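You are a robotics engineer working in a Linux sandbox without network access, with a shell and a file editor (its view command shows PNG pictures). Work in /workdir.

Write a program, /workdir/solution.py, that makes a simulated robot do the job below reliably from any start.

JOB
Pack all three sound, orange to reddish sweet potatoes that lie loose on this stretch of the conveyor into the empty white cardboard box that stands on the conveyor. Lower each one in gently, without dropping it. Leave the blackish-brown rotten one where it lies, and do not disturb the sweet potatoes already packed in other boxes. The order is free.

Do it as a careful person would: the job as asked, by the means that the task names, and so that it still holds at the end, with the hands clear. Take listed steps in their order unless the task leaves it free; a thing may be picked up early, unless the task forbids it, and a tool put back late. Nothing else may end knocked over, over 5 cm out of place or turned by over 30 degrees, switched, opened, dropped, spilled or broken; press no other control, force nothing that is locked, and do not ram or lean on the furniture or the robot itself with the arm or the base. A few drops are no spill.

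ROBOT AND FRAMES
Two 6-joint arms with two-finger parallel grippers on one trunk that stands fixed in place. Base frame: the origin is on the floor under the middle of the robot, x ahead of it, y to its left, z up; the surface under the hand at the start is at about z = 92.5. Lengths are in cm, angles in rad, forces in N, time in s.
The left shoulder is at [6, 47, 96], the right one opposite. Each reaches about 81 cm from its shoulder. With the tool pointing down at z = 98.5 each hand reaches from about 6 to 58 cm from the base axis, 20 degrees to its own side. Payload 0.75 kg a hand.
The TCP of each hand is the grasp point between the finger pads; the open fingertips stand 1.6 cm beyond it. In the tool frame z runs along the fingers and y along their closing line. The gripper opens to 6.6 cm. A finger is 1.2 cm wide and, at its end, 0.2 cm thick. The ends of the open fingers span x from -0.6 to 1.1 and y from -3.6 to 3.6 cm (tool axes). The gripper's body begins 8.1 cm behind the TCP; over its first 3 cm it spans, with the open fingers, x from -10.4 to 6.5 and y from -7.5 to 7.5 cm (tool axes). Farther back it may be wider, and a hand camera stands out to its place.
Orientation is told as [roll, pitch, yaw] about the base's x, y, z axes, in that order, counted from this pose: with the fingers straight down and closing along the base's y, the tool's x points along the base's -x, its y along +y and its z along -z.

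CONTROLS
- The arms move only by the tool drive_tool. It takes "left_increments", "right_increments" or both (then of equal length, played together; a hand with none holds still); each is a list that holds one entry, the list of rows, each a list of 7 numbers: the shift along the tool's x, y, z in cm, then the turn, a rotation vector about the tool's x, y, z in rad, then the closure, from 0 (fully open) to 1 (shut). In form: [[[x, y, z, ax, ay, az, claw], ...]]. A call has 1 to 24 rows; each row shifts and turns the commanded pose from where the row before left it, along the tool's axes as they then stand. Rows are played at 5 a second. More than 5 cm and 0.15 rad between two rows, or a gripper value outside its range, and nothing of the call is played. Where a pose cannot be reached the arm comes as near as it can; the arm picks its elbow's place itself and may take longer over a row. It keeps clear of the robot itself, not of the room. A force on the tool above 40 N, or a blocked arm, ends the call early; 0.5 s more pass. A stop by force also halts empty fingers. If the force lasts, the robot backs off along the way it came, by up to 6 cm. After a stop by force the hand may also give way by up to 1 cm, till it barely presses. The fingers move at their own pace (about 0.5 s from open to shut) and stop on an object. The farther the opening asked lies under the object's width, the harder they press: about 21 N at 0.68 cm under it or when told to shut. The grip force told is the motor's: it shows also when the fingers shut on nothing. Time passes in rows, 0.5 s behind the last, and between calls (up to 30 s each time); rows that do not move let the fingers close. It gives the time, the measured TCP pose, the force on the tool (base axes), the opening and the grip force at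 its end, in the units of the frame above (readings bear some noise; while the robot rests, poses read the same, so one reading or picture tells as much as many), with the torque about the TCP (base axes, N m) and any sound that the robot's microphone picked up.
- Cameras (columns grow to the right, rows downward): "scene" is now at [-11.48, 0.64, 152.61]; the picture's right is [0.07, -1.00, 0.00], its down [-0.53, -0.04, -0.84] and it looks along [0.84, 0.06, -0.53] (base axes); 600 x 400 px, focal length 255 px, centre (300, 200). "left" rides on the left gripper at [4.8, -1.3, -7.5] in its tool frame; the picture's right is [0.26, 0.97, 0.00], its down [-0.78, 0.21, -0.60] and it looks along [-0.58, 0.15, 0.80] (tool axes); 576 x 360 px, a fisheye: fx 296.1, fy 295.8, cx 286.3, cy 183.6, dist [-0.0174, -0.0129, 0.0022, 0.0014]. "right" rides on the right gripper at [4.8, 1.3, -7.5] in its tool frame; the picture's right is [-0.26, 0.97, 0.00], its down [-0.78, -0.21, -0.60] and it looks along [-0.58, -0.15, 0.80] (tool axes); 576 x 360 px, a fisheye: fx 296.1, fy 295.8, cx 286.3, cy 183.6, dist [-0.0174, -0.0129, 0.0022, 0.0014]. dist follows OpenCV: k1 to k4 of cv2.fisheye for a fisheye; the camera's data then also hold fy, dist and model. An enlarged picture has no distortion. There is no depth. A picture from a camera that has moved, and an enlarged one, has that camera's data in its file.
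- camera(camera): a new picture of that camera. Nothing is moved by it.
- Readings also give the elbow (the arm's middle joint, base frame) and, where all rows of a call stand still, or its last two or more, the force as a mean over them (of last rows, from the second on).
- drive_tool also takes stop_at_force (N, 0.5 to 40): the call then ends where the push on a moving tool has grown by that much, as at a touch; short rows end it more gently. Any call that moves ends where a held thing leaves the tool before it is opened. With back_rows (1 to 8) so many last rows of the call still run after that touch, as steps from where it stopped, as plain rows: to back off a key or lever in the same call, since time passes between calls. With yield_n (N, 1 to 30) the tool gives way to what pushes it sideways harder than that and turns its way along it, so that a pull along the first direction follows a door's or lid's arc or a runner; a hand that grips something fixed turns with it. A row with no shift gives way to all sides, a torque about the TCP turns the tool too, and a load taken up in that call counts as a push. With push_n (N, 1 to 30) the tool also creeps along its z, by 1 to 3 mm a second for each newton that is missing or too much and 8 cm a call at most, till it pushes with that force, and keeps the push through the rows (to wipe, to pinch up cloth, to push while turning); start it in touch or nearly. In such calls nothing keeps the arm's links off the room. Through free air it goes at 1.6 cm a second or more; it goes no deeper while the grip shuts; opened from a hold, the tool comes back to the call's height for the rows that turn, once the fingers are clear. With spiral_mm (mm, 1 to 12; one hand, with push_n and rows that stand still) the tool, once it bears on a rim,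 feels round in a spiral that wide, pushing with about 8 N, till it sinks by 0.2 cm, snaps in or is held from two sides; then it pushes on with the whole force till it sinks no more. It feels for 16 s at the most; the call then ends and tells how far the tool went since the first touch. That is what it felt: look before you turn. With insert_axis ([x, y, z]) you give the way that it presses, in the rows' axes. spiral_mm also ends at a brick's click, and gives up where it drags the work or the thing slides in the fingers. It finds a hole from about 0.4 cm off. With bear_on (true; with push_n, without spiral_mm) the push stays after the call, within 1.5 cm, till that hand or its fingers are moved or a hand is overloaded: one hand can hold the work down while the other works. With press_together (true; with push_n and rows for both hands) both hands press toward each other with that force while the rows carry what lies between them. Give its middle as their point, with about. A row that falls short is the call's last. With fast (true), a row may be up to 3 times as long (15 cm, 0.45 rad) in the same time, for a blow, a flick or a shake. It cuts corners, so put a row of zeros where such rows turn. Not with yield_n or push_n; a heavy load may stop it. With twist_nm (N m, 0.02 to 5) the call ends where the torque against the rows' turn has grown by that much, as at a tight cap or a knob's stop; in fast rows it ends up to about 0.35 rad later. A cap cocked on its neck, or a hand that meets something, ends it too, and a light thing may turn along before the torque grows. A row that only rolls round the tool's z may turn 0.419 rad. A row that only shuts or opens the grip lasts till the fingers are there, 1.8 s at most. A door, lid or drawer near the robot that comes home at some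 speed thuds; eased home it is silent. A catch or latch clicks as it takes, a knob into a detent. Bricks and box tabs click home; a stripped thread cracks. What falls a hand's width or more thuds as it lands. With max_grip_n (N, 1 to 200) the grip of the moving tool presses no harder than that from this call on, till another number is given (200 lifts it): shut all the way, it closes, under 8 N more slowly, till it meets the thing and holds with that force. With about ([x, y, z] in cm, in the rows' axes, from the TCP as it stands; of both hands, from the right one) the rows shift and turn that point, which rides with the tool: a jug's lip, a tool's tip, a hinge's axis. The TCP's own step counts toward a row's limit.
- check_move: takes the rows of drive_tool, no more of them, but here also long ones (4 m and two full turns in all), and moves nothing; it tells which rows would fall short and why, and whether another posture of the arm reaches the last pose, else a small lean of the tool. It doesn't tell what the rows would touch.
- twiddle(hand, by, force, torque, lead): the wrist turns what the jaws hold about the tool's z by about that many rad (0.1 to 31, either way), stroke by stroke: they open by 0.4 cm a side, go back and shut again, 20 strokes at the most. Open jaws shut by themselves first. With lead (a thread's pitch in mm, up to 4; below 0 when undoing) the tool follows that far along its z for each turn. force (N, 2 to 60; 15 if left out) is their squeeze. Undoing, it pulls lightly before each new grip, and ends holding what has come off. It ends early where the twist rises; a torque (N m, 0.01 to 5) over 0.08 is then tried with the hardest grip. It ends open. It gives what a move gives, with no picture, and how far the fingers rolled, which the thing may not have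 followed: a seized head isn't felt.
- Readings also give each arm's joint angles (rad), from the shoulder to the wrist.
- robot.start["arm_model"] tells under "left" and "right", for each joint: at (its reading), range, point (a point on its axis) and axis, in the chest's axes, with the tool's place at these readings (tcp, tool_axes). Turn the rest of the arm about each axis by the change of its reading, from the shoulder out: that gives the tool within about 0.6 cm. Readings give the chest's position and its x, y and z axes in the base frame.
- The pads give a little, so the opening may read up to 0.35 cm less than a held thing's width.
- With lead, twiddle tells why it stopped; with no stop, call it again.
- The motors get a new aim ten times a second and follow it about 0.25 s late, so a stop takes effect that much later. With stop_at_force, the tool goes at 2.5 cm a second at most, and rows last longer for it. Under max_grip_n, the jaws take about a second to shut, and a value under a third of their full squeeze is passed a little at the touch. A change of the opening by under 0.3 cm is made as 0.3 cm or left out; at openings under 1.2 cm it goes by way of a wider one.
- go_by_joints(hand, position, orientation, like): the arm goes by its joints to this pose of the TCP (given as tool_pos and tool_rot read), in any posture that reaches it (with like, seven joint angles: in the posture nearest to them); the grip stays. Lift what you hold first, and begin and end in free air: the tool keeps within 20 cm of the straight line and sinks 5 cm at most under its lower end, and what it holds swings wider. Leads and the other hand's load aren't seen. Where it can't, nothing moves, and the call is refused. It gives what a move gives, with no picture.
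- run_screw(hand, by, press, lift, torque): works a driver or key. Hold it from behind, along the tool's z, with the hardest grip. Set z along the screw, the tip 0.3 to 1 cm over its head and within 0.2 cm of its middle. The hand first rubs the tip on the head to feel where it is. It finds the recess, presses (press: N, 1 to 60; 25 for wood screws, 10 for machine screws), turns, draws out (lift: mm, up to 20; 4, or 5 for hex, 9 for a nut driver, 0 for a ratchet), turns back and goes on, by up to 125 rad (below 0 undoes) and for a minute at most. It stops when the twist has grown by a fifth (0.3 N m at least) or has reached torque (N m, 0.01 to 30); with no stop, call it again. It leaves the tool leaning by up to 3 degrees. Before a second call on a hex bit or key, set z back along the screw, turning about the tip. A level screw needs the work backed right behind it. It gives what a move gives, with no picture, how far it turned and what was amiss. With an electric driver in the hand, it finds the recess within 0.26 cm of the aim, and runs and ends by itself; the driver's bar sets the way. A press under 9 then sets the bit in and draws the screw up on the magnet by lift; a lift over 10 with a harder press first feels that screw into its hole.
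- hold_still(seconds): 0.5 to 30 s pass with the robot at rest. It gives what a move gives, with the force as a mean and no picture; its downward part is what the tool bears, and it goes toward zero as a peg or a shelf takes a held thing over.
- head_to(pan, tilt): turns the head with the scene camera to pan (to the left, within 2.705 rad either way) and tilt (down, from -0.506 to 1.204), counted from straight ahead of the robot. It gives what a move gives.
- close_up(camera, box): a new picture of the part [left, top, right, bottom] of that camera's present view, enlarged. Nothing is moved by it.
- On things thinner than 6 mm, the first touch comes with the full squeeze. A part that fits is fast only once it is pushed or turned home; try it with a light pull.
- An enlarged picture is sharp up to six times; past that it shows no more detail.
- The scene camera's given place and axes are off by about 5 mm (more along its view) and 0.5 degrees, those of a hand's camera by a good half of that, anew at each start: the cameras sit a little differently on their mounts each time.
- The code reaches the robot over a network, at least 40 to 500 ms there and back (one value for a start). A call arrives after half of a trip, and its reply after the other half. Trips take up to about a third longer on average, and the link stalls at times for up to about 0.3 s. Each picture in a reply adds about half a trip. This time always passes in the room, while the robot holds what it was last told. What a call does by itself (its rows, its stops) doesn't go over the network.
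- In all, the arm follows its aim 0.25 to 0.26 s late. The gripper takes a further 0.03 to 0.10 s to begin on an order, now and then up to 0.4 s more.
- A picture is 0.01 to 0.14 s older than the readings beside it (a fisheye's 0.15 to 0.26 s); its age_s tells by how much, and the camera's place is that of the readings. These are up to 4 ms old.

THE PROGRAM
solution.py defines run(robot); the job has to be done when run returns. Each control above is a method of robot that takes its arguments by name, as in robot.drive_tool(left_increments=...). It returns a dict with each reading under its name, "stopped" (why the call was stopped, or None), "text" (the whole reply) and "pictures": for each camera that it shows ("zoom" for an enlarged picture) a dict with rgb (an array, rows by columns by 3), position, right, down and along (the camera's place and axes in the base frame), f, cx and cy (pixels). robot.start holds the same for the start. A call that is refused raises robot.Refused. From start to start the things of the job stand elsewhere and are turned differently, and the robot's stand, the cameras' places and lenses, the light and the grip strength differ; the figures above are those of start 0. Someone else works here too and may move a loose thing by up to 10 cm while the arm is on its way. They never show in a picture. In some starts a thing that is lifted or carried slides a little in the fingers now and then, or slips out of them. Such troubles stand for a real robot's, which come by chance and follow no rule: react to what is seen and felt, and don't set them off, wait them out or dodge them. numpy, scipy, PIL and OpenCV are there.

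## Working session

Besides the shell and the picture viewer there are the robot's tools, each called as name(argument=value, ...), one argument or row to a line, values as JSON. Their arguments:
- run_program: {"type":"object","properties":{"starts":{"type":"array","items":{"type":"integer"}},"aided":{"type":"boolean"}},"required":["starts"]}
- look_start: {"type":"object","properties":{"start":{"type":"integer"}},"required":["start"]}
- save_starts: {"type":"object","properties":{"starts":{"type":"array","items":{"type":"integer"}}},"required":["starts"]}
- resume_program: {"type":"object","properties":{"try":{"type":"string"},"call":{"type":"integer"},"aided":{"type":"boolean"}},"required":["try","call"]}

Start 0 reads:
t: 0.0
left_tool_pos: [30.02, 47.01, 115.8]
left_tool_rot: [0.0, 0.007, -0.002]
left_wrist_force: [0.5, 1.1, -0.1]
left_wrist_torque: [-0.05, 0.0, 0.01]
left_width: 6.59
left_gripper_force: 0.1
left_joint angles: [-0.002, -0.337, 0.0, 1.587, 0.0, 1.901, -0.003]
left_elbow: [1.7, 47.01, 126.3]
right_tool_pos: [30.01, -46.98, 115.85]
right_tool_rot: [0.002, 0.005, -0.004]
right_wrist_force: [-0.6, -0.3, -0.6]
right_wrist_torque: [0.06, 0.0, -0.04]
right_width: 6.59
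right_gripper_force: 0.0
right_joint angles: [0.0, -0.337, 0.0, 1.585, 0.002, 1.901, 0.003]
right_elbow: [1.71, -46.99, 126.3]
chest position: [-0.01, -0.0, 96.01]
chest axes: [[1.0, 0.0, 0.0], [0.0, 1.0, 0.0], [0.0, 0.0, 1.0]]
head pan, tilt: [0.07, 0.564]
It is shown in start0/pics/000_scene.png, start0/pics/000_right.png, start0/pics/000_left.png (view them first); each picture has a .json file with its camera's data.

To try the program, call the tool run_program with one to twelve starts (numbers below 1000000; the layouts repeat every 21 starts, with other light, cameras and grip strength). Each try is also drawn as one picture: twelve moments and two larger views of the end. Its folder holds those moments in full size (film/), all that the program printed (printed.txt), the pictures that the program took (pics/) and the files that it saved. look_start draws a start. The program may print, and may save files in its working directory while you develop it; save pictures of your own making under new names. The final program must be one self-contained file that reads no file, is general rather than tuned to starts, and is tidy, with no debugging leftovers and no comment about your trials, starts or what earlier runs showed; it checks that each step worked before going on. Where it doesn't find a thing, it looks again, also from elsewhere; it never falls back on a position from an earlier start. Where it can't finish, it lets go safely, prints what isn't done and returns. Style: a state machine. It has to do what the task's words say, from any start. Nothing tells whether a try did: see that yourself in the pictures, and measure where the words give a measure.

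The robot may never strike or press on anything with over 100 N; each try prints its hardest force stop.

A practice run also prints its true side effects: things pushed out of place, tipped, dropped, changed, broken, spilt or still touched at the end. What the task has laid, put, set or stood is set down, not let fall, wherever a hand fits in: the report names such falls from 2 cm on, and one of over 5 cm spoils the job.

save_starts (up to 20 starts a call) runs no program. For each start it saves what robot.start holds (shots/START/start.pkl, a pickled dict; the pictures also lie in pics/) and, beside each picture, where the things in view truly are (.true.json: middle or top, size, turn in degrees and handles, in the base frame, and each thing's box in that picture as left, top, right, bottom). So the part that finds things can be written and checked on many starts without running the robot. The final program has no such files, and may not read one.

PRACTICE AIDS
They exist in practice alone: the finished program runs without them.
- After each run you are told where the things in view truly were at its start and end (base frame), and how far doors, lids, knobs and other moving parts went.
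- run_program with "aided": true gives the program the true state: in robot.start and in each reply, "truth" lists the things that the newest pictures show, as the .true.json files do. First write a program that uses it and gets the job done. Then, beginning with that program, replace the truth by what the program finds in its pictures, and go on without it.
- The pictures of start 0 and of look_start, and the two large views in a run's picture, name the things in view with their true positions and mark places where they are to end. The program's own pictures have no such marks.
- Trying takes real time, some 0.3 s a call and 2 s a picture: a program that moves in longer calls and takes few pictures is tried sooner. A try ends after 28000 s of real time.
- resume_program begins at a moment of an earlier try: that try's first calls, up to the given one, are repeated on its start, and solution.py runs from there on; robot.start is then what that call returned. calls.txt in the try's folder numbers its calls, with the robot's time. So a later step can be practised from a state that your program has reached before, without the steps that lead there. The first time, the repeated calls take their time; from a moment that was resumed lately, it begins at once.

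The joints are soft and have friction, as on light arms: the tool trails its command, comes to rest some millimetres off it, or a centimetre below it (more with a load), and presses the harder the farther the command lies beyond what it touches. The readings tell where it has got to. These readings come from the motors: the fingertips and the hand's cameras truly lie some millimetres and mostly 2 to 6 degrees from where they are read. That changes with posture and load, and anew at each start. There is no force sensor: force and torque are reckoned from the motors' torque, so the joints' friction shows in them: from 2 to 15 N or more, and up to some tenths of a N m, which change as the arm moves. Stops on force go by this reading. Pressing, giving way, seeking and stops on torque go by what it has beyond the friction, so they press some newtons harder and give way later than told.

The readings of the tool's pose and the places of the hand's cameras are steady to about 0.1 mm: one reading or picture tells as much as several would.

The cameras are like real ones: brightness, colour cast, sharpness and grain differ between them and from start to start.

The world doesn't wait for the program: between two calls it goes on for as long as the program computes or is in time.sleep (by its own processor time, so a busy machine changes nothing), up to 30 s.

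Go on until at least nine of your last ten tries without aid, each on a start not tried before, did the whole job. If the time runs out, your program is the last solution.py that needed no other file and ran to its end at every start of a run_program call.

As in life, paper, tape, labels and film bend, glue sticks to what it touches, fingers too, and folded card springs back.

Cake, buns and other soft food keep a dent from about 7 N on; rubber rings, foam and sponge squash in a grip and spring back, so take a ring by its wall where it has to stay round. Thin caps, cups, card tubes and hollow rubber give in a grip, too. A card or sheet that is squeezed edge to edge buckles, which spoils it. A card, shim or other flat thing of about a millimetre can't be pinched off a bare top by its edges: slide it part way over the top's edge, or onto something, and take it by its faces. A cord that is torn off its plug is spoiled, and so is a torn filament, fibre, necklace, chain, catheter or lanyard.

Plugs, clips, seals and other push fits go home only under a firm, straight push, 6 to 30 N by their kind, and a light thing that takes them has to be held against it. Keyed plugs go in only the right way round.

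```bash
cd /workdir && ls -laR . | head -50 && cat start0/pics/*.json && nproc && python3 -c "import cv2, scipy, numpy; print(cv2.__version__, scipy.__version__, numpy.__version__)"; pip list 2>/dev/null | head -80
```

```text
.:
total 16
drwxr-xr-x  4 agent agent 4096 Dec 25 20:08 .
drwxr-xr-x 22 root  root  4096 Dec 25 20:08 ..
drwxr-xr-x  2 agent agent 4096 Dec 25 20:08 pics
drwxr-xr-x  3 agent agent 4096 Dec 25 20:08 start0

./pics:
total 8
drwxr-xr-x 2 agent agent 4096 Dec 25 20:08 .
drwxr-xr-x 4 agent agent 4096 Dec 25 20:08 ..

./start0:
total 12
drwxr-xr-x 3 agent agent 4096 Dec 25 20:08 .
drwxr-xr-x 4 agent agent 4096 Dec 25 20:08 ..
drwxr-xr-x 2 agent agent 4096 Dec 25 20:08 pics

./start0/pics:
total 928
drwxr-xr-x 2 agent agent   4096 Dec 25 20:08 .
drwxr-xr-x 3 agent agent   4096 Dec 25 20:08 ..
-rw-r--r-- 1 agent agent    272 Jan  1  1970 000_left.json
-rw-r--r-- 1 agent agent 302239 Jan  1  1970 000_left.png
-rw-r--r-- 1 agent agent    276 Jan  1  1970 000_right.json
-rw-r--r-- 1 agent agent 254174 Jan  1  1970 000_right.png
-rw-r--r-- 1 agent agent    195 Jan  1  1970 000_scene.json
-rw-r--r-- 1 agent agent 368088 Jan  1  1970 000_scene.png
{"position": [25.18, 45.8, 123.24], "right": [-0.2531, 0.9675, 0.0016], "down": [0.7819, 0.2036, 0.5891], "along": [0.5697, 0.1504, -0.8081], "f": 296.1, "cx": 286.3, "cy": 183.6, "fy": 295.8, "dist": [-0.0174, -0.0129, 0.0022, 0.0014], "model": "fisheye", "age_s": 0.173}{"position": [25.19, -45.79, 123.44], "right": [0.2605, 0.9654, -0.0008], "down": [0.7791, -0.2099, 0.5907], "along": [0.5702, -0.1545, -0.8069], "f": 296.1, "cx": 286.3, "cy": 183.6, "fy": 295.8, "dist": [-0.0174, -0.0129, 0.0022, 0.0014], "model": "fisheye", "age_s": 0.158}{"position": [-11.48, 0.64, 152.61], "right": [0.0697, -0.9976, 0.0], "down":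 [-0.5335, -0.0373, -0.845], "along": [0.8429, 0.0589, -0.5348], "f": 255.0, "cx": 300.0, "cy": 200.0, "age_s": 0.028}2
4.12.0 1.16.1 2.3.5
```

View /workdir/start0/pics/000_scene.png

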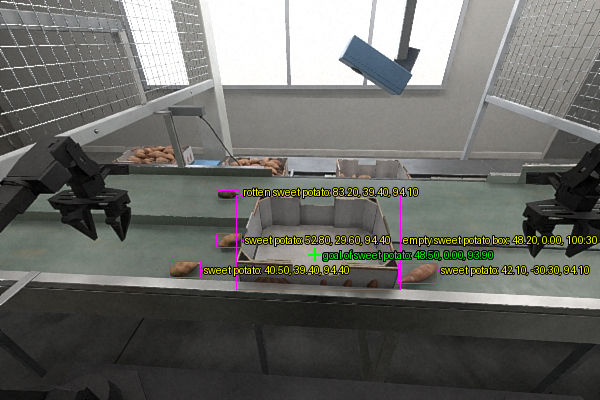

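View /workdir/start0/pics/000_right.png

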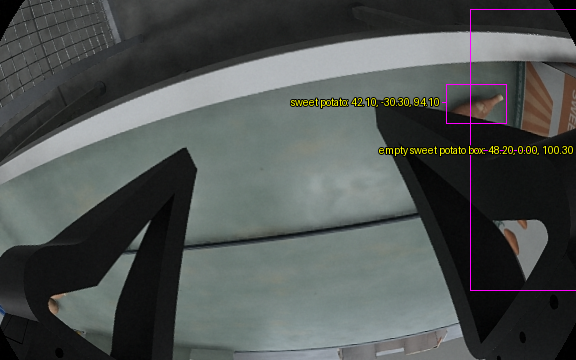

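View /workdir/start0/pics/000_left.png

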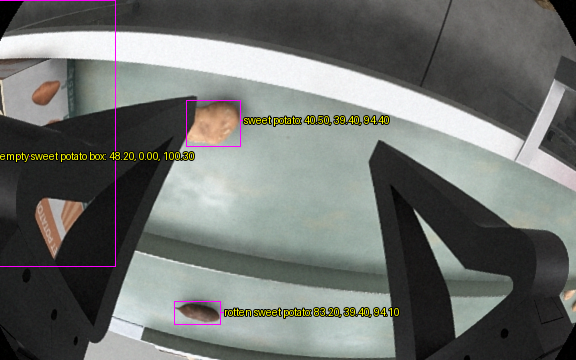

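save_starts(
  starts=[0,1,2,3,4,5,6,7,8,9,10,11,12,13,14,15,16,17,18,19],
)

```text
shots/0: start.pkl, pics/000_scene.true.json, pics/000_right.true.json, pics/000_left.true.json
shots/1: start.pkl, pics/000_scene.true.json, pics/000_right.true.json, pics/000_left.true.json
shots/2: start.pkl, pics/000_scene.true.json, pics/000_right.true.json, pics/000_left.true.json
shots/3: start.pkl, pics/000_scene.true.json, pics/000_right.true.json, pics/000_left.true.json
shots/4: start.pkl, pics/000_scene.true.json, pics/000_right.true.json, pics/000_left.true.json
shots/5: start.pkl, pics/000_scene.true.json, pics/000_right.true.json, pics/000_left.true.json
shots/6: start.pkl, pics/000_scene.true.json, pics/000_right.true.json, pics/000_left.true.json
shots/7: start.pkl, pics/000_scene.true.json, pics/000_right.true.json, pics/000_left.true.json
shots/8: start.pkl, pics/000_scene.true.json, pics/000_right.true.json, pics/000_left.true.json
shots/9: start.pkl, pics/000_scene.true.json, pics/000_right.true.json, pics/000_left.true.json
shots/10: start.pkl, pics/000_scene.true.json, pics/000_right.true.json, pics/000_left.true.json
shots/11: start.pkl, pics/000_scene.true.json, pics/000_right.true.json, pics/000_left.true.json
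shots/12: start.pkl, pics/000_scene.true.json, pics/000_right.true.json, pics/000_left.true.json
shots/13: start.pkl, pics/000_scene.true.json, pics/000_right.true.json, pics/000_left.true.json
shots/14: start.pkl, pics/000_scene.true.json, pics/000_right.true.json, pics/000_left.true.json
shots/15: start.pkl, pics/000_scene.true.json, pics/000_right.true.json, pics/000_left.true.json
shots/16: start.pkl, pics/000_scene.true.json, pics/000_right.true.json, pics/000_left.true.json
shots/17: start.pkl, pics/000_scene.true.json, pics/000_right.true.json, pics/000_left.true.json
shots/18: start.pkl, pics/000_scene.true.json, pics/000_right.true.json, pics/000_left.true.json
shots/19: start.pkl, pics/000_scene.true.json, pics/000_right.true.json, pics/000_left.true.json
```

```bash
cd /workdir && ls shots/0 shots/0/pics && cat shots/0/pics/000_scene.true.json && python3 -c "
import pickle
d=pickle.load(open('shots/0/start.pkl','rb'))
for k,v in d.items():
    if k=='pictures':
        for c,p in v.items(): print(c,{kk:(vv if kk!='rgb' else vv.shape) for kk,vv in p.items()})
    else: print(k, repr(v))
"
```

```text
shots/0:
pics
start.pkl

shots/0/pics:
000_left.json
000_left.png
000_left.true.json
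000_right.json
000_right.png
000_right.true.json
000_scene.json
000_scene.png
000_scene.true.json
{"time_s": 0.0, "things": [{"name": "sweet potato", "centre": [42.1, -30.3, 94.1], "size": [15.0, 3.8, 3.2], "yaw": 120.0, "tilt": 0, "foot_top_z": [92.5, 95.7], "box": [398, 263, 437, 283]}, {"name": "empty sweet potato box", "centre": [48.2, 0.0, 100.3], "size": [40.0, 30.0, 14.3], "yaw": 90.0, "tilt": 3, "foot_top_z": [92.5, 108.2], "box": [236, 195, 400, 289]}, {"name": "sweet potato", "centre": [40.5, 39.4, 94.4], "size": [8.5, 4.6, 3.8], "yaw": -62.0, "tilt": 0, "foot_top_z": [92.5, 96.3], "box": [169, 261, 200, 277]}, {"name": "sweet potato", "centre": [52.8, 29.6, 94.4], "size": [8.8, 4.5, 3.9], "yaw": 131.0, "tilt": 0, "foot_top_z": [92.5, 96.4], "box": [216, 233, 241, 247]}, {"name": "rotten sweet potato", "centre": [83.2, 39.4, 94.1], "size": [10.0, 4.8, 3.3], "yaw": -88.0, "tilt": 0, "foot_top_z": [92.5, 95.8], "box": [217, 190, 239, 199]}]}stopped None
text 't: 0.0\nleft_tool_pos: [30.02, 47.01, 115.8]\nleft_tool_rot: [0.0, 0.007, -0.002]\nleft_wrist_force: [0.5, 1.1, -0.1]\nleft_wrist_torque: [-0.05, 0.0, 0.01]\nleft_width: 6.59\nleft_gripper_force: 0.1\nleft_joint angles: [-0.002, -0.337, 0.0, 1.587, 0.0, 1.901, -0.003]\nleft_elbow: [1.7, 47.01, 126.3]\nright_tool_pos: [30.01, -46.98, 115.85]\nright_tool_rot: [0.002, 0.005, -0.004]\nright_wrist_force: [-0.6, -0.3, -0.6]\nright_wrist_torque: [0.06, 0.0, -0.04]\nright_width: 6.59\nright_gripper_force: 0.0\nright_joint angles: [0.0, -0.337, 0.0, 1.585, 0.002, 1.901, 0.003]\nright_elbow: [1.71, -46.99, 126.3]\nchest position: [-0.01, -0.0, 96.01]\nchest axes: [[1.0, 0.0, 0.0], [0.0, 1.0, 0.0], [0.0, 0.0, 1.0]]\nhead pan, tilt: [0.07, 0.564]'
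t 0.0
left_tool_pos [30.02, 47.01, 115.8]
left_tool_rot [0.0, 0.007, -0.002]
left_wrist_force [0.5, 1.1, -0.1]
left_wrist_torque [-0.05, 0.0, 0.01]
left_width 6.59
left_gripper_force 0.1
left_joint angles [-0.002, -0.337, 0.0, 1.587, 0.0, 1.901, -0.003]
left_elbow [1.7, 47.01, 126.3]
right_tool_pos [30.01, -46.98, 115.85]
right_tool_rot [0.002, 0.005, -0.004]
right_wrist_force [-0.6, -0.3, -0.6]
right_wrist_torque [0.06, 0.0, -0.04]
right_width 6.59
right_gripper_force 0.0
right_joint angles [0.0, -0.337, 0.0, 1.585, 0.002, 1.901, 0.003]
right_elbow [1.71, -46.99, 126.3]
chest position [-0.01, -0.0, 96.01]
chest axes [[1.0, 0.0, 0.0], [0.0, 1.0, 0.0], [0.0, 0.0, 1.0]]
head pan, tilt [0.07, 0.564]
scene {'position': array([-11.48,   0.64, 152.61]), 'right': array([ 0.0697, -0.9976,  0.    ]), 'down': array([-0.5335, -0.0373, -0.845 ]), 'along': array([ 0.8429,  0.0589, -0.5348]), 'f': 255.0, 'cx': 300.0, 'cy': 200.0, 'age_s': 0.028, 'rgb': (400, 600, 3)}
right {'position': array([ 25.19, -45.79, 123.44]), 'right': array([ 2.605e-01,  9.654e-01, -8.000e-04]), 'down': array([ 0.7791, -0.2099,  0.5907]), 'along': array([ 0.5702, -0.1545, -0.8069]), 'f': 296.1, 'cx': 286.3, 'cy': 183.6, 'fy': 295.8, 'dist': array([-0.0174, -0.0129,  0.0022,  0.0014]), 'model': 'fisheye', 'age_s': 0.158, 'rgb': (360, 576, 3)}
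left {'position': array([ 25.18,  45.8 , 123.24]), 'right': array([-0.2531,  0.9675,  0.0016]), 'down': array([0.7819, 0.2036, 0.5891]), 'along': array([ 0.5697,  0.1504, -0.8081]), 'f': 296.1, 'cx': 286.3, 'cy': 183.6, 'fy': 295.8, 'dist': array([-0.0174, -0.0129,  0.0022,  0.0014]), 'model': 'fisheye', 'age_s': 0.173, 'rgb': (360, 576, 3)}
arm_model {'left': {'at': [-0.00122, -0.3372, 0.0, 1.58633, 0.00035, 1.90084, -0.00436], 'range': [[-3.05433, 3.05433], [-1.81514, 1.22173], [0.0, 0.0], [0.03491, 3.10669], [-3.05433, 3.05433], [-1.8326, 2.19911], [-3.05433, 3.05433]], 'point': [[6.0, 47.0, -4.8], [6.0, 47.0, 0.0], [6.0, 47.0, 0.0], [1.7, 46.99, 30.28], [20.67, 47.02, 36.6], [30.16, 47.03, 39.76], [30.07, 47.03, 29.29]], 'axis': [[0.0, 0.0, -1.0], [-0.0013, 1.0, 0.0], [0.0, 0.0, 0.0], [-0.0013, 1.0, 0.0], [-0.9487, -0.0012, -0.3161], [-0.0012, 1.0, -0.0003], [0.0084, 0.0003, 1.0]], 'slides': [False, False, False, False, False, False, False], 'tcp': [30.0, 47.02, 19.79], 'tool_axes': [[-1.0, 0.0024, 0.0076], [0.0024, 1.0, -0.0004], [-0.0076, -0.0003, -1.0]]}, 'right': {'at': [-0.00052, -0.33685, 0.0, 1.58406, 0.00192, 1.90101, 0.00297], 'range': [[-3.05433, 3.05433], [-1.81514, 1.22173], [0.0, 0.0], [0.03491, 3.10669], [-3.05433, 3.05433], [-1.8326, 2.19911], [-3.05433, 3.05433]], 'point': [[6.0, -47.0, -4.81], [6.0, -47.0, 0.0], [6.0, -47.0, 0.0], [1.71, -47.0, 30.28], [20.67, -47.01, 36.64], [30.15, -47.01, 39.82], [30.08, -47.0, 29.34]], 'axis': [[0.0, 0.0, 1.0], [0.0006, 1.0, 0.0], [0.0, 0.0, 0.0], [0.0006, 1.0, 0.0], [0.9481, -0.0006, 0.3179], [0.0, 1.0, 0.0018], [-0.0068, 0.0018, -1.0]], 'slides': [False, False, False, False, False, False, False], 'tcp': [30.02, -46.98, 19.84], 'tool_axes': [[-1.0, 0.0037, 0.006], [0.0037, 1.0, 0.0018], [-0.006, 0.0018, -1.0]]}}
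```

save_starts(
  starts=[20],
)

```text
shots/20: start.pkl, pics/000_scene.true.json, pics/000_right.true.json, pics/000_left.true.json
```

```bash
cd /workdir && python3 -c "
import pickle,json
for s in range(21):
    d=pickle.load(open(f'shots/{s}/start.pkl','rb'))
    p=d['pictures']['scene']
    print('---',s,d['left_tool_pos'],d['right_tool_pos'],d['chest position'],d['head pan, tilt'],p['position'],p['f'])
    seen={}
    for c in ['scene','left','right']:
        for t in json.load(open(f'shots/{s}/pics/000_{c}.true.json'))['things']:
            seen.setdefault((t['name'],tuple(t['centre'])),(t,[]))[1].append(c)
    for k in sorted(seen):
        t,cs=seen[k]
        print('   ',t['name'],t['centre'],t['size'],t['yaw'],t['tilt'],t['foot_top_z'],cs)
"
python3 -c "
from PIL import Image
for g in range(4):
    W=Image.new('RGB',(1800,800))
    for i in range(6):
        s=g*6+i
        if s>20: break
        W.paste(Image.open(f'/workdir/shots/{s}/pics/000_scene.png'),((i%3)*600,(i//3)*400))
    W.save(f'/workdir/pics/m{g}.png')
"
```

```text
--- 0 [30.02, 47.01, 115.8] [30.01, -46.98, 115.85] [-0.01, -0.0, 96.01] [0.07, 0.564] [-11.48   0.64 152.61] 255.0
    empty sweet potato box [48.2, 0.0, 100.3] [40.0, 30.0, 14.3] 90.0 3 [92.5, 108.2] ['scene', 'left', 'right']
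    rotten sweet potato [83.2, 39.4, 94.1] [10.0, 4.8, 3.3] -88.0 0 [92.5, 95.8] ['scene', 'left', 'right']
    sweet potato [40.5, 39.4, 94.4] [8.5, 4.6, 3.8] -62.0 0 [92.5, 96.3] ['scene', 'left', 'right']
    sweet potato [42.1, -30.3, 94.1] [15.0, 3.8, 3.2] 120.0 0 [92.5, 95.7] ['scene', 'left', 'right']
    sweet potato [52.8, 29.6, 94.4] [8.8, 4.5, 3.9] 131.0 0 [92.5, 96.4] ['scene', 'left', 'right']
--- 1 [30.06, 47.07, 115.75] [30.06, -47.02, 115.83] [-0.0, 0.01, 95.99] [0.038, 0.703] [-11.95   0.33 151.36] 286.4
    empty sweet potato box [48.2, 0.0, 100.3] [40.0, 30.0, 14.3] 90.0 3 [92.5, 108.2] ['scene', 'left', 'right']
    sweet potato [50.0, 38.4, 94.4] [8.5, 4.6, 3.8] 1.0 0 [92.5, 96.3] ['scene', 'left', 'right']
    sweet potato [52.8, 29.6, 94.4] [8.8, 4.5, 3.9] 131.0 0 [92.5, 96.4] ['scene', 'left', 'right']
    sweet potato [54.2, -34.5, 94.1] [15.0, 3.8, 3.2] 92.0 0 [92.5, 95.7] ['scene', 'left', 'right']
--- 2 [30.06, 47.05, 115.85] [30.05, -47.02, 115.81] [0.02, -0.0, 96.01] [0.183, 0.791] [-12.48   1.52 150.61] 251.2
    empty sweet potato box [48.2, 0.0, 100.3] [40.0, 30.0, 14.3] 90.0 3 [92.5, 108.2] ['scene', 'left', 'right']
    rotten sweet potato [76.8, 28.1, 94.1] [10.0, 4.8, 3.3] 161.0 0 [92.5, 95.8] ['scene', 'left', 'right']
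    sweet potato [36.2, 35.4, 94.4] [8.5, 4.6, 3.8] 68.0 0 [92.5, 96.3] ['scene', 'left', 'right']
    sweet potato [46.0, -31.0, 94.1] [15.0, 3.8, 3.2] -4.0 0 [92.5, 95.7] ['scene', 'left', 'right']
    sweet potato [52.8, 29.6, 94.4] [8.8, 4.5, 3.9] 131.0 0 [92.5, 96.4] ['scene', 'left', 'right']
--- 3 [30.03, 47.0, 115.85] [30.06, -46.95, 115.87] [-0.0, 0.0, 96.02] [0.044, 0.707] [-11.97   0.39 151.32] 241.0
    empty sweet potato box [48.2, 0.0, 100.3] [40.0, 30.0, 14.3] 90.0 3 [92.5, 108.2] ['scene', 'left', 'right']
    rotten sweet potato [67.0, 28.4, 94.1] [10.0, 4.8, 3.3] -54.0 0 [92.5, 95.8] ['scene', 'left', 'right']
    sweet potato [40.1, 42.0, 94.4] [8.5, 4.6, 3.8] 137.0 0 [92.5, 96.3] ['scene', 'left', 'right']
    sweet potato [41.4, -36.4, 94.1] [15.0, 3.8, 3.2] 172.0 0 [92.5, 95.7] ['scene', 'left', 'right']
    sweet potato [52.8, 29.6, 94.4] [8.8, 4.5, 3.9] 131.0 0 [92.5, 96.4] ['scene', 'left', 'right']
--- 4 [30.03, 47.0, 115.79] [30.05, -46.96, 115.82] [-0.0, 0.01, 95.99] [0.056, 0.688] [-11.9    0.49 151.49] 287.3
    empty sweet potato box [48.2, 0.0, 100.3] [40.0, 30.0, 14.3] 90.0 3 [92.5, 108.2] ['scene', 'left', 'right']
    rotten sweet potato [87.5, 25.3, 94.1] [10.0, 4.8, 3.3] 107.0 0 [92.5, 95.8] ['scene', 'left', 'right']
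    sweet potato [43.4, -38.4, 94.1] [15.0, 3.8, 3.2] 24.0 0 [92.5, 95.7] ['scene', 'left', 'right']
    sweet potato [46.6, 42.5, 94.4] [8.5, 4.6, 3.8] -42.0 0 [92.5, 96.3] ['scene', 'left', 'right']
    sweet potato [52.8, 29.6, 94.4] [8.8, 4.5, 3.9] 131.0 0 [92.5, 96.4] ['scene', 'left', 'right']
--- 5 [30.08, 47.03, 115.82] [30.03, -46.99, 115.84] [0.0, 0.02, 96.0] [-0.171, 0.698] [-12.05  -1.5  151.41] 311.8
    empty sweet potato box [48.2, -5.0, 100.3] [40.0, 30.0, 14.3] 90.0 3 [92.5, 108.2] ['scene', 'left', 'right']
    rotten sweet potato [70.6, 34.1, 94.1] [10.0, 4.8, 3.3] -21.0 0 [92.5, 95.8] ['scene', 'left', 'right']
    sweet potato [40.0, 20.8, 94.4] [8.5, 4.6, 3.8] -139.0 0 [92.5, 96.3] ['scene', 'left', 'right']
    sweet potato [40.8, -48.7, 94.1] [15.0, 3.8, 3.2] -70.0 0 [92.5, 95.7] ['scene', 'left', 'right']
    sweet potato [52.8, 24.6, 94.4] [8.8, 4.5, 3.9] 131.0 0 [92.5, 96.4] ['scene', 'left', 'right']
--- 6 [30.07, 47.0, 115.83] [30.0, -47.05, 115.86] [-0.01, -0.01, 96.0] [0.112, 0.661] [-11.84   0.99 151.73] 234.0
    empty sweet potato box [48.2, -5.0, 100.3] [40.0, 30.0, 14.3] 90.0 3 [92.5, 108.2] ['scene', 'left', 'right']
    rotten sweet potato [81.0, 25.3, 94.1] [10.0, 4.8, 3.3] -82.0 0 [92.5, 95.8] ['scene', 'left', 'right']
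    sweet potato [45.2, -34.4, 94.1] [15.0, 3.8, 3.2] -117.0 0 [92.5, 95.7] ['scene', 'left', 'right']
    sweet potato [47.1, 37.0, 94.4] [8.5, 4.6, 3.8] 110.0 0 [92.5, 96.3] ['scene', 'left', 'right']
    sweet potato [52.8, 24.6, 94.4] [8.8, 4.5, 3.9] 131.0 0 [92.5, 96.4] ['scene', 'left', 'right']
--- 7 [30.07, 47.06, 115.83] [30.03, -46.96, 115.84] [-0.0, 0.01, 96.01] [-0.162, 0.668] [-11.93  -1.45 151.66] 290.3
    empty sweet potato box [48.2, 0.0, 100.3] [40.0, 30.0, 14.3] 90.0 3 [92.5, 108.2] ['scene', 'left', 'right']
    sweet potato [41.9, -29.8, 94.1] [15.0, 3.8, 3.2] -142.0 0 [92.5, 95.7] ['scene', 'left', 'right']
    sweet potato [42.8, 30.0, 94.4] [8.5, 4.6, 3.8] -95.0 0 [92.5, 96.3] ['scene', 'left', 'right']
    sweet potato [52.8, 29.6, 94.4] [8.8, 4.5, 3.9] 131.0 0 [92.5, 96.4] ['scene', 'left', 'right']
--- 8 [30.0, 47.04, 115.82] [30.04, -47.0, 115.86] [0.0, 0.01, 96.01] [-0.033, 0.56] [-11.45  -0.32 152.65] 230.4
    empty sweet potato box [48.2, 0.0, 100.3] [40.0, 30.0, 14.3] 90.0 3 [92.5, 108.2] ['scene', 'left', 'right']
    rotten sweet potato [75.7, 35.2, 94.1] [10.0, 4.8, 3.3] 28.0 0 [92.5, 95.8] ['scene', 'left', 'right']
    sweet potato [37.9, 37.5, 94.4] [8.5, 4.6, 3.8] 101.0 0 [92.5, 96.3] ['scene', 'left', 'right']
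    sweet potato [40.8, -39.4, 94.1] [15.0, 3.8, 3.2] -43.0 0 [92.5, 95.7] ['scene', 'left', 'right']
    sweet potato [52.8, 29.6, 94.4] [8.8, 4.5, 3.9] 131.0 0 [92.5, 96.4] ['scene', 'left', 'right']
--- 9 [30.02, 47.03, 115.82] [30.03, -46.95, 115.87] [0.02, -0.01, 96.0] [0.073, 0.848] [-12.66   0.59 150.14] 282.3
    empty sweet potato box [43.2, 5.0, 100.3] [40.0, 30.0, 14.3] 90.0 3 [92.5, 108.2] ['scene', 'left', 'right']
    rotten sweet potato [72.8, 41.4, 94.1] [10.0, 4.8, 3.3] -128.0 0 [92.5, 95.8] ['scene', 'left', 'right']
    sweet potato [34.2, 31.4, 94.4] [8.5, 4.6, 3.8] 110.0 0 [92.5, 96.3] ['scene', 'left', 'right']
    sweet potato [43.2, -36.8, 94.1] [15.0, 3.8, 3.2] -166.0 0 [92.5, 95.7] ['scene', 'left', 'right']
    sweet potato [47.8, 34.6, 94.4] [8.8, 4.5, 3.9] 131.0 0 [92.5, 96.4] ['scene', 'left', 'right']
--- 10 [30.07, 47.03, 115.75] [30.03, -47.03, 115.84] [0.01, 0.01, 96.01] [0.031, 0.55] [-11.42   0.29 152.75] 237.0
    empty sweet potato box [53.2, 5.0, 100.3] [40.0, 30.0, 14.3] 90.0 3 [92.5, 108.2] ['scene', 'left', 'right']
    sweet potato [44.4, 35.5, 94.4] [8.5, 4.6, 3.8] -78.0 0 [92.5, 96.3] ['scene', 'left', 'right']
    sweet potato [57.7, -29.2, 94.1] [15.0, 3.8, 3.2] -104.0 0 [92.5, 95.7] ['scene', 'left', 'right']
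    sweet potato [57.8, 34.6, 94.4] [8.8, 4.5, 3.9] 131.0 0 [92.5, 96.4] ['scene', 'left', 'right']
--- 11 [29.99, 47.06, 115.84] [30.02, -46.97, 115.84] [0.0, 0.0, 96.0] [0.007, 0.822] [-1.2500e+01  7.0000e-02  1.5034e+02] 289.3
    empty sweet potato box [53.2, 0.0, 100.3] [40.0, 30.0, 14.3] 90.0 3 [92.5, 108.2] ['scene', 'left', 'right']
    rotten sweet potato [92.7, 22.1, 94.1] [10.0, 4.8, 3.3] 16.0 0 [92.5, 95.8] ['scene', 'left', 'right']
    sweet potato [47.7, -35.1, 94.1] [15.0, 3.8, 3.2] -9.0 0 [92.5, 95.7] ['scene', 'left', 'right']
    sweet potato [48.0, 38.0, 94.4] [8.5, 4.6, 3.8] 117.0 0 [92.5, 96.3] ['scene', 'left', 'right']
    sweet potato [57.8, 29.6, 94.4] [8.8, 4.5, 3.9] 131.0 0 [92.5, 96.4] ['scene', 'left', 'right']
--- 12 [30.08, 47.03, 115.79] [30.05, -47.05, 115.84] [-0.0, 0.0, 95.99] [-0.005, 0.771] [-1.2250e+01 -5.0000e-02  1.5077e+02] 245.7
    empty sweet potato box [48.2, -5.0, 100.3] [40.0, 30.0, 14.3] 90.0 3 [92.5, 108.2] ['scene', 'left', 'right']
    rotten sweet potato [74.7, 17.8, 94.1] [10.0, 4.8, 3.3] -67.0 0 [92.5, 95.8] ['scene', 'left', 'right']
    sweet potato [38.9, 36.4, 94.4] [8.5, 4.6, 3.8] -35.0 0 [92.5, 96.3] ['scene', 'left', 'right']
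    sweet potato [50.4, -42.4, 94.1] [15.0, 3.8, 3.2] 146.0 1 [92.4, 95.9] ['scene', 'left', 'right']
    sweet potato [52.8, 24.6, 94.4] [8.8, 4.5, 3.9] 131.0 0 [92.5, 96.4] ['scene', 'left', 'right']
--- 13 [30.03, 47.01, 115.78] [30.04, -47.05, 115.86] [0.01, 0.0, 96.0] [0.0, 0.817] [-12.48  -0.   150.39] 265.5
    empty sweet potato box [43.2, 5.0, 100.3] [40.0, 30.0, 14.3] 90.0 3 [92.5, 108.2] ['scene', 'left', 'right']
    rotten sweet potato [67.7, 38.6, 94.1] [10.0, 4.8, 3.3] -23.0 0 [92.5, 95.8] ['scene', 'left', 'right']
    sweet potato [37.7, -23.5, 94.1] [15.0, 3.8, 3.2] 17.0 0 [92.5, 95.7] ['scene', 'left', 'right']
    sweet potato [39.0, 43.8, 94.4] [8.5, 4.6, 3.8] -6.0 0 [92.5, 96.3] ['scene', 'left', 'right']
    sweet potato [47.8, 34.6, 94.4] [8.8, 4.5, 3.9] 131.0 0 [92.5, 96.4] ['scene', 'left', 'right']
--- 14 [30.06, 46.96, 115.76] [30.05, -47.03, 115.84] [0.02, -0.02, 95.99] [-0.047, 0.843] [-12.62  -0.38 150.18] 276.9
    empty sweet potato box [48.2, 0.0, 100.3] [40.0, 30.0, 14.3] 90.0 3 [92.5, 108.2] ['scene', 'left', 'right']
    sweet potato [39.1, 41.2, 94.4] [8.5, 4.6, 3.8] 13.0 0 [92.5, 96.3] ['scene', 'left', 'right']
    sweet potato [47.6, -34.8, 94.1] [15.0, 3.8, 3.2] 102.0 0 [92.5, 95.7] ['scene', 'left', 'right']
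    sweet potato [52.8, 29.6, 94.4] [8.8, 4.5, 3.9] 131.0 0 [92.5, 96.4] ['scene', 'left', 'right']
--- 15 [30.01, 46.96, 115.83] [30.06, -46.99, 115.79] [-0.01, -0.01, 96.01] [-0.031, 0.661] [-11.79  -0.28 151.72] 227.6
    empty sweet potato box [43.2, -5.0, 100.3] [40.0, 30.0, 14.3] 90.0 3 [92.5, 108.2] ['scene', 'left', 'right']
    rotten sweet potato [83.6, 22.3, 94.1] [10.0, 4.8, 3.3] 63.0 0 [92.5, 95.8] ['scene', 'left', 'right']
    sweet potato [35.7, 35.3, 94.4] [8.5, 4.6, 3.8] 56.0 0 [92.5, 96.3] ['scene', 'left', 'right']
    sweet potato [42.8, -42.5, 94.1] [15.0, 3.8, 3.2] -109.0 0 [92.5, 95.7] ['scene', 'left', 'right']
    sweet potato [47.8, 24.6, 94.4] [8.8, 4.5, 3.9] 131.0 0 [92.5, 96.4] ['scene', 'left', 'right']
--- 16 [30.03, 47.0, 115.84] [30.05, -46.99, 115.81] [-0.0, -0.0, 95.99] [0.019, 0.649] [-11.73   0.17 151.84] 311.6
    empty sweet potato box [43.2, 0.0, 100.3] [40.0, 30.0, 14.3] 90.0 3 [92.5, 108.2] ['scene', 'left', 'right']
    rotten sweet potato [74.8, 20.6, 94.1] [10.0, 4.8, 3.3] -167.0 0 [92.5, 95.8] ['scene', 'left', 'right']
    sweet potato [34.4, 36.3, 94.4] [8.5, 4.6, 3.8] 112.0 0 [92.5, 96.3] ['scene', 'left', 'right']
    sweet potato [39.0, -34.2, 94.1] [15.0, 3.8, 3.2] -161.0 0 [92.5, 95.7] ['scene', 'left', 'right']
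    sweet potato [47.8, 29.6, 94.4] [8.8, 4.5, 3.9] 131.0 0 [92.5, 96.4] ['scene', 'left', 'right']
--- 17 [30.03, 46.99, 115.82] [30.05, -47.02, 115.81] [0.01, -0.0, 95.98] [-0.072, 0.784] [-12.33  -0.59 150.66] 307.6
    empty sweet potato box [48.2, 5.0, 100.3] [40.0, 30.0, 14.3] 90.0 3 [92.5, 108.2] ['scene', 'left', 'right']
    sweet potato [38.2, 36.3, 94.4] [8.5, 4.6, 3.8] -77.0 0 [92.5, 96.3] ['scene', 'left', 'right']
    sweet potato [51.6, -34.6, 94.1] [15.0, 3.8, 3.2] 82.0 0 [92.5, 95.7] ['scene', 'left', 'right']
    sweet potato [52.8, 34.6, 94.4] [8.8, 4.5, 3.9] 131.0 0 [92.5, 96.4] ['scene', 'left', 'right']
--- 18 [29.99, 47.04, 115.86] [30.03, -47.0, 115.85] [0.0, -0.01, 96.0] [0.091, 0.651] [-11.78   0.81 151.83] 258.3
    empty sweet potato box [48.2, 0.0, 100.3] [40.0, 30.0, 14.3] 90.0 3 [92.5, 108.2] ['scene', 'left', 'right']
    rotten sweet potato [84.1, 38.3, 94.1] [10.0, 4.8, 3.3] 131.0 0 [92.5, 95.8] ['scene', 'left', 'right']
    sweet potato [39.2, 29.5, 94.4] [8.5, 4.6, 3.8] -80.0 0 [92.5, 96.3] ['scene', 'left', 'right']
    sweet potato [49.4, -32.9, 94.1] [15.0, 3.8, 3.2] -109.0 0 [92.5, 95.7] ['scene', 'left', 'right']
    sweet potato [52.8, 29.6, 94.4] [8.8, 4.5, 3.9] 131.0 0 [92.5, 96.4] ['scene', 'left', 'right']
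--- 19 [30.06, 47.04, 115.77] [30.06, -46.98, 115.84] [-0.01, -0.01, 95.99] [-0.103, 0.688] [-11.93  -0.91 151.49] 246.4
    empty sweet potato box [48.2, 0.0, 100.3] [40.0, 30.0, 14.3] 90.0 3 [92.5, 108.2] ['scene', 'left', 'right']
    rotten sweet potato [78.8, 25.5, 94.1] [10.0, 4.8, 3.3] -121.0 0 [92.5, 95.8] ['scene', 'left', 'right']
    sweet potato [38.8, 26.5, 94.4] [8.5, 4.6, 3.8] 76.0 0 [92.5, 96.3] ['scene', 'left', 'right']
    sweet potato [46.3, -33.5, 94.1] [15.0, 3.8, 3.2] 53.0 0 [92.5, 95.7] ['scene', 'left', 'right']
    sweet potato [52.8, 29.6, 94.4] [8.8, 4.5, 3.9] 131.0 0 [92.5, 96.4] ['scene', 'left', 'right']
--- 20 [30.07, 47.01, 115.84] [30.05, -46.98, 115.84] [-0.01, -0.0, 96.0] [0.052, 0.677] [-11.86   0.46 151.58] 298.7
    empty sweet potato box [48.2, -5.0, 100.3] [40.0, 30.0, 14.3] 90.0 3 [92.5, 108.2] ['scene', 'left', 'right']
    rotten sweet potato [87.2, 26.0, 94.1] [10.0, 4.8, 3.3] 176.0 0 [92.5, 95.8] ['scene', 'left', 'right']
    sweet potato [38.7, 25.8, 94.4] [8.5, 4.6, 3.8] 4.0 0 [92.5, 96.3] ['scene', 'left', 'right']
    sweet potato [47.0, -35.5, 94.1] [15.0, 3.8, 3.2] 116.0 0 [92.5, 95.7] ['scene', 'left', 'right']
    sweet potato [52.8, 24.6, 94.4] [8.8, 4.5, 3.9] 131.0 0 [92.5, 96.4] ['scene', 'left', 'right']
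```

View /workdir/pics/m0.png

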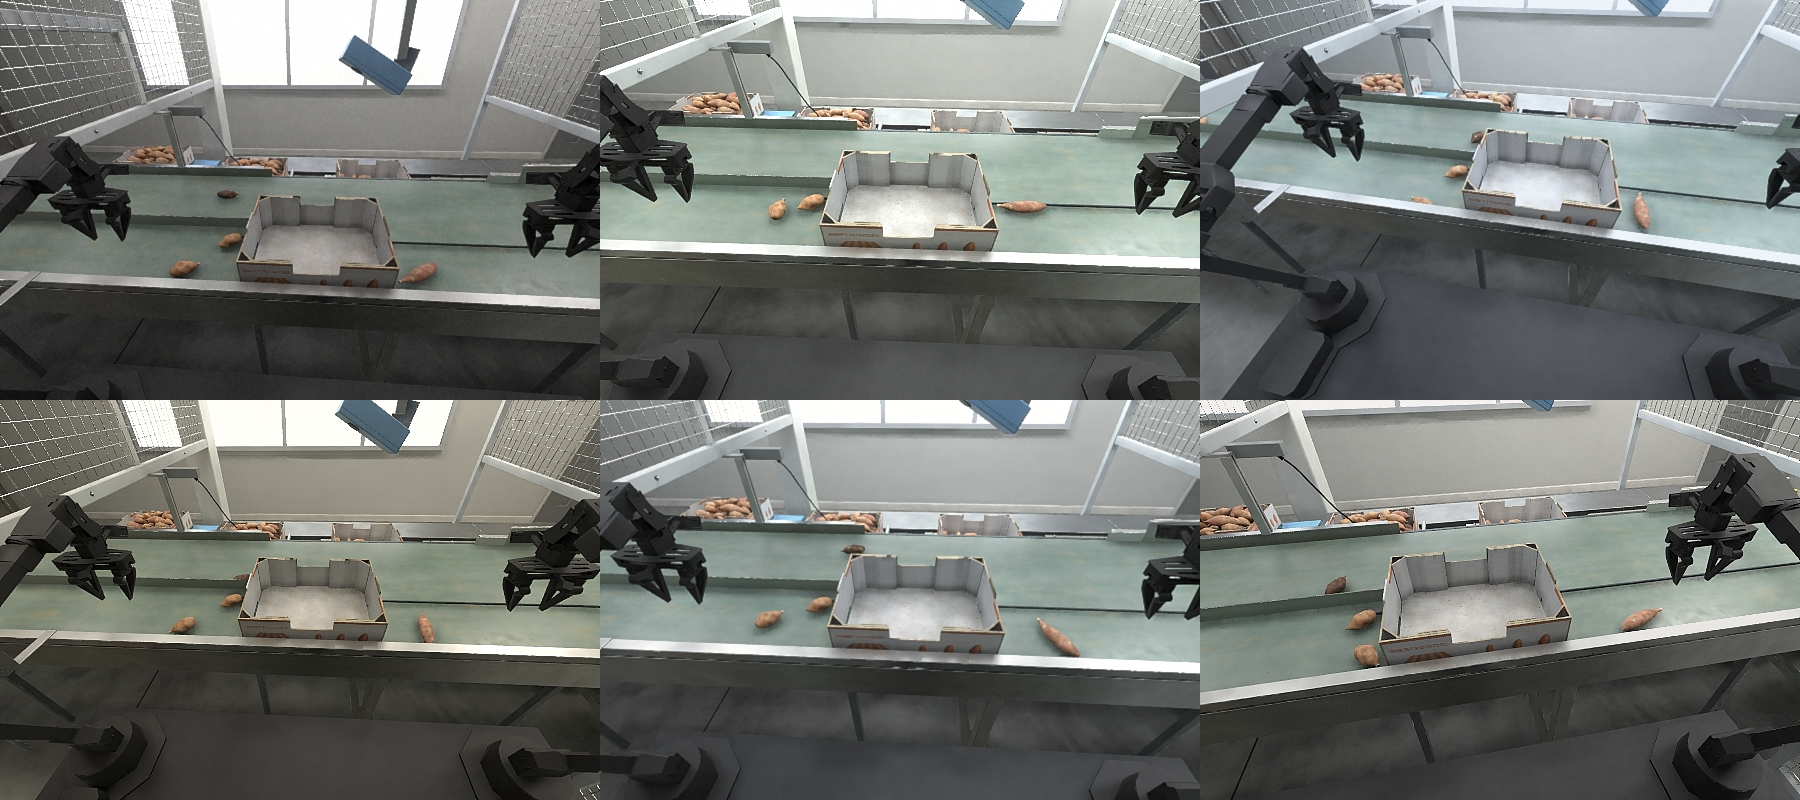

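View /workdir/pics/m1.png

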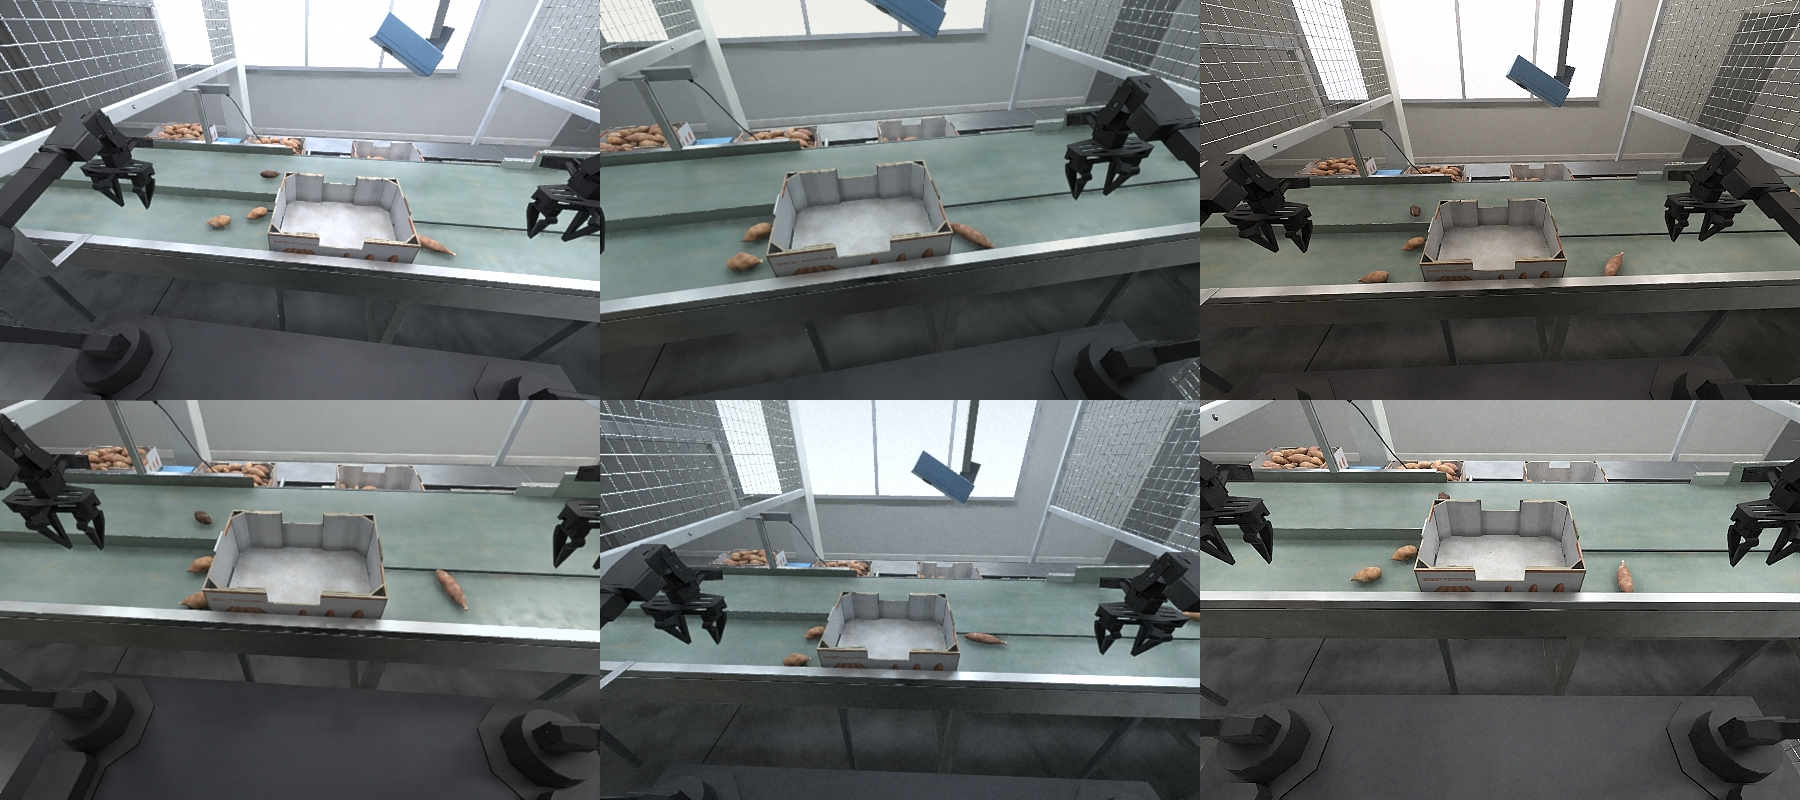

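View /workdir/pics/m2.png

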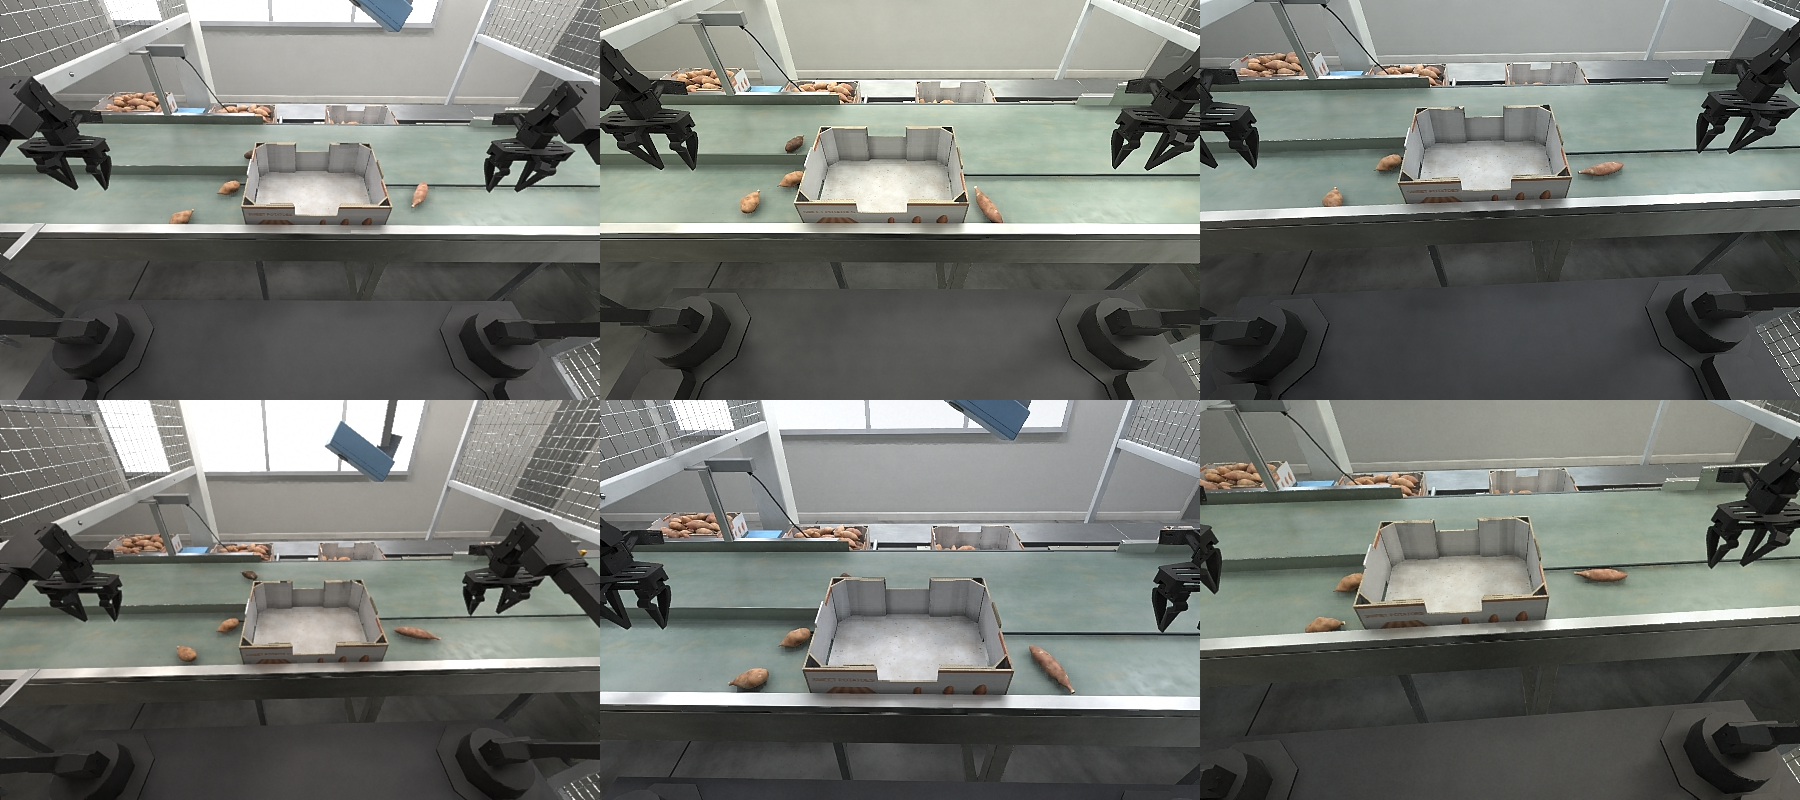

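```bash
cd /workdir && cat > solution.py <<'EOF'
import numpy as np
def run(robot):
    r=robot.head_to(pan=0.0,tilt=0.75); print(r['text']); print(list(r.keys()), list(r['pictures'].keys()))
    r=robot.camera(camera='scene'); print(r['text'])
    r=robot.close_up(camera='scene',box=[200,100,420,247]); print(r['text']); print({k:v for k,v in r['pictures']['zoom'].items() if k!='rgb'}, r['pictures']['zoom']['rgb'].shape)
    r=robot.head_to(pan=0.85,tilt=0.55)
    r=robot.close_up(camera='scene',box=[150,80,450,280])
    r=robot.close_up(camera='left',box=[100,0,476,360]); print({k:v for k,v in r['pictures']['zoom'].items() if k!='rgb'}, r['pictures']['zoom']['rgb'].shape)
    # turn the left hand by 90 degrees
    rows=[[0,0,0,0,0,0.157/1.05,0]]*10
    r=robot.drive_tool(left_increments=[rows]); print(r['text']); print(list(r.keys()), list(r['pictures'].keys()))
    r=robot.close_up(camera='scene',box=[150,80,450,280])
    r=robot.drive_tool(left_increments=[rows]); print(r['text'])
    r=robot.close_up(camera='scene',box=[150,80,450,280])
    r=robot.check_move(left_increments=[[[-20,0,0,0,0,0,0],[-40,0,0,0,0,0,0]]]); print(r)
    r=robot.hold_still(seconds=0.5); print(r['text'])
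EOF
```

```text
(no output)
```

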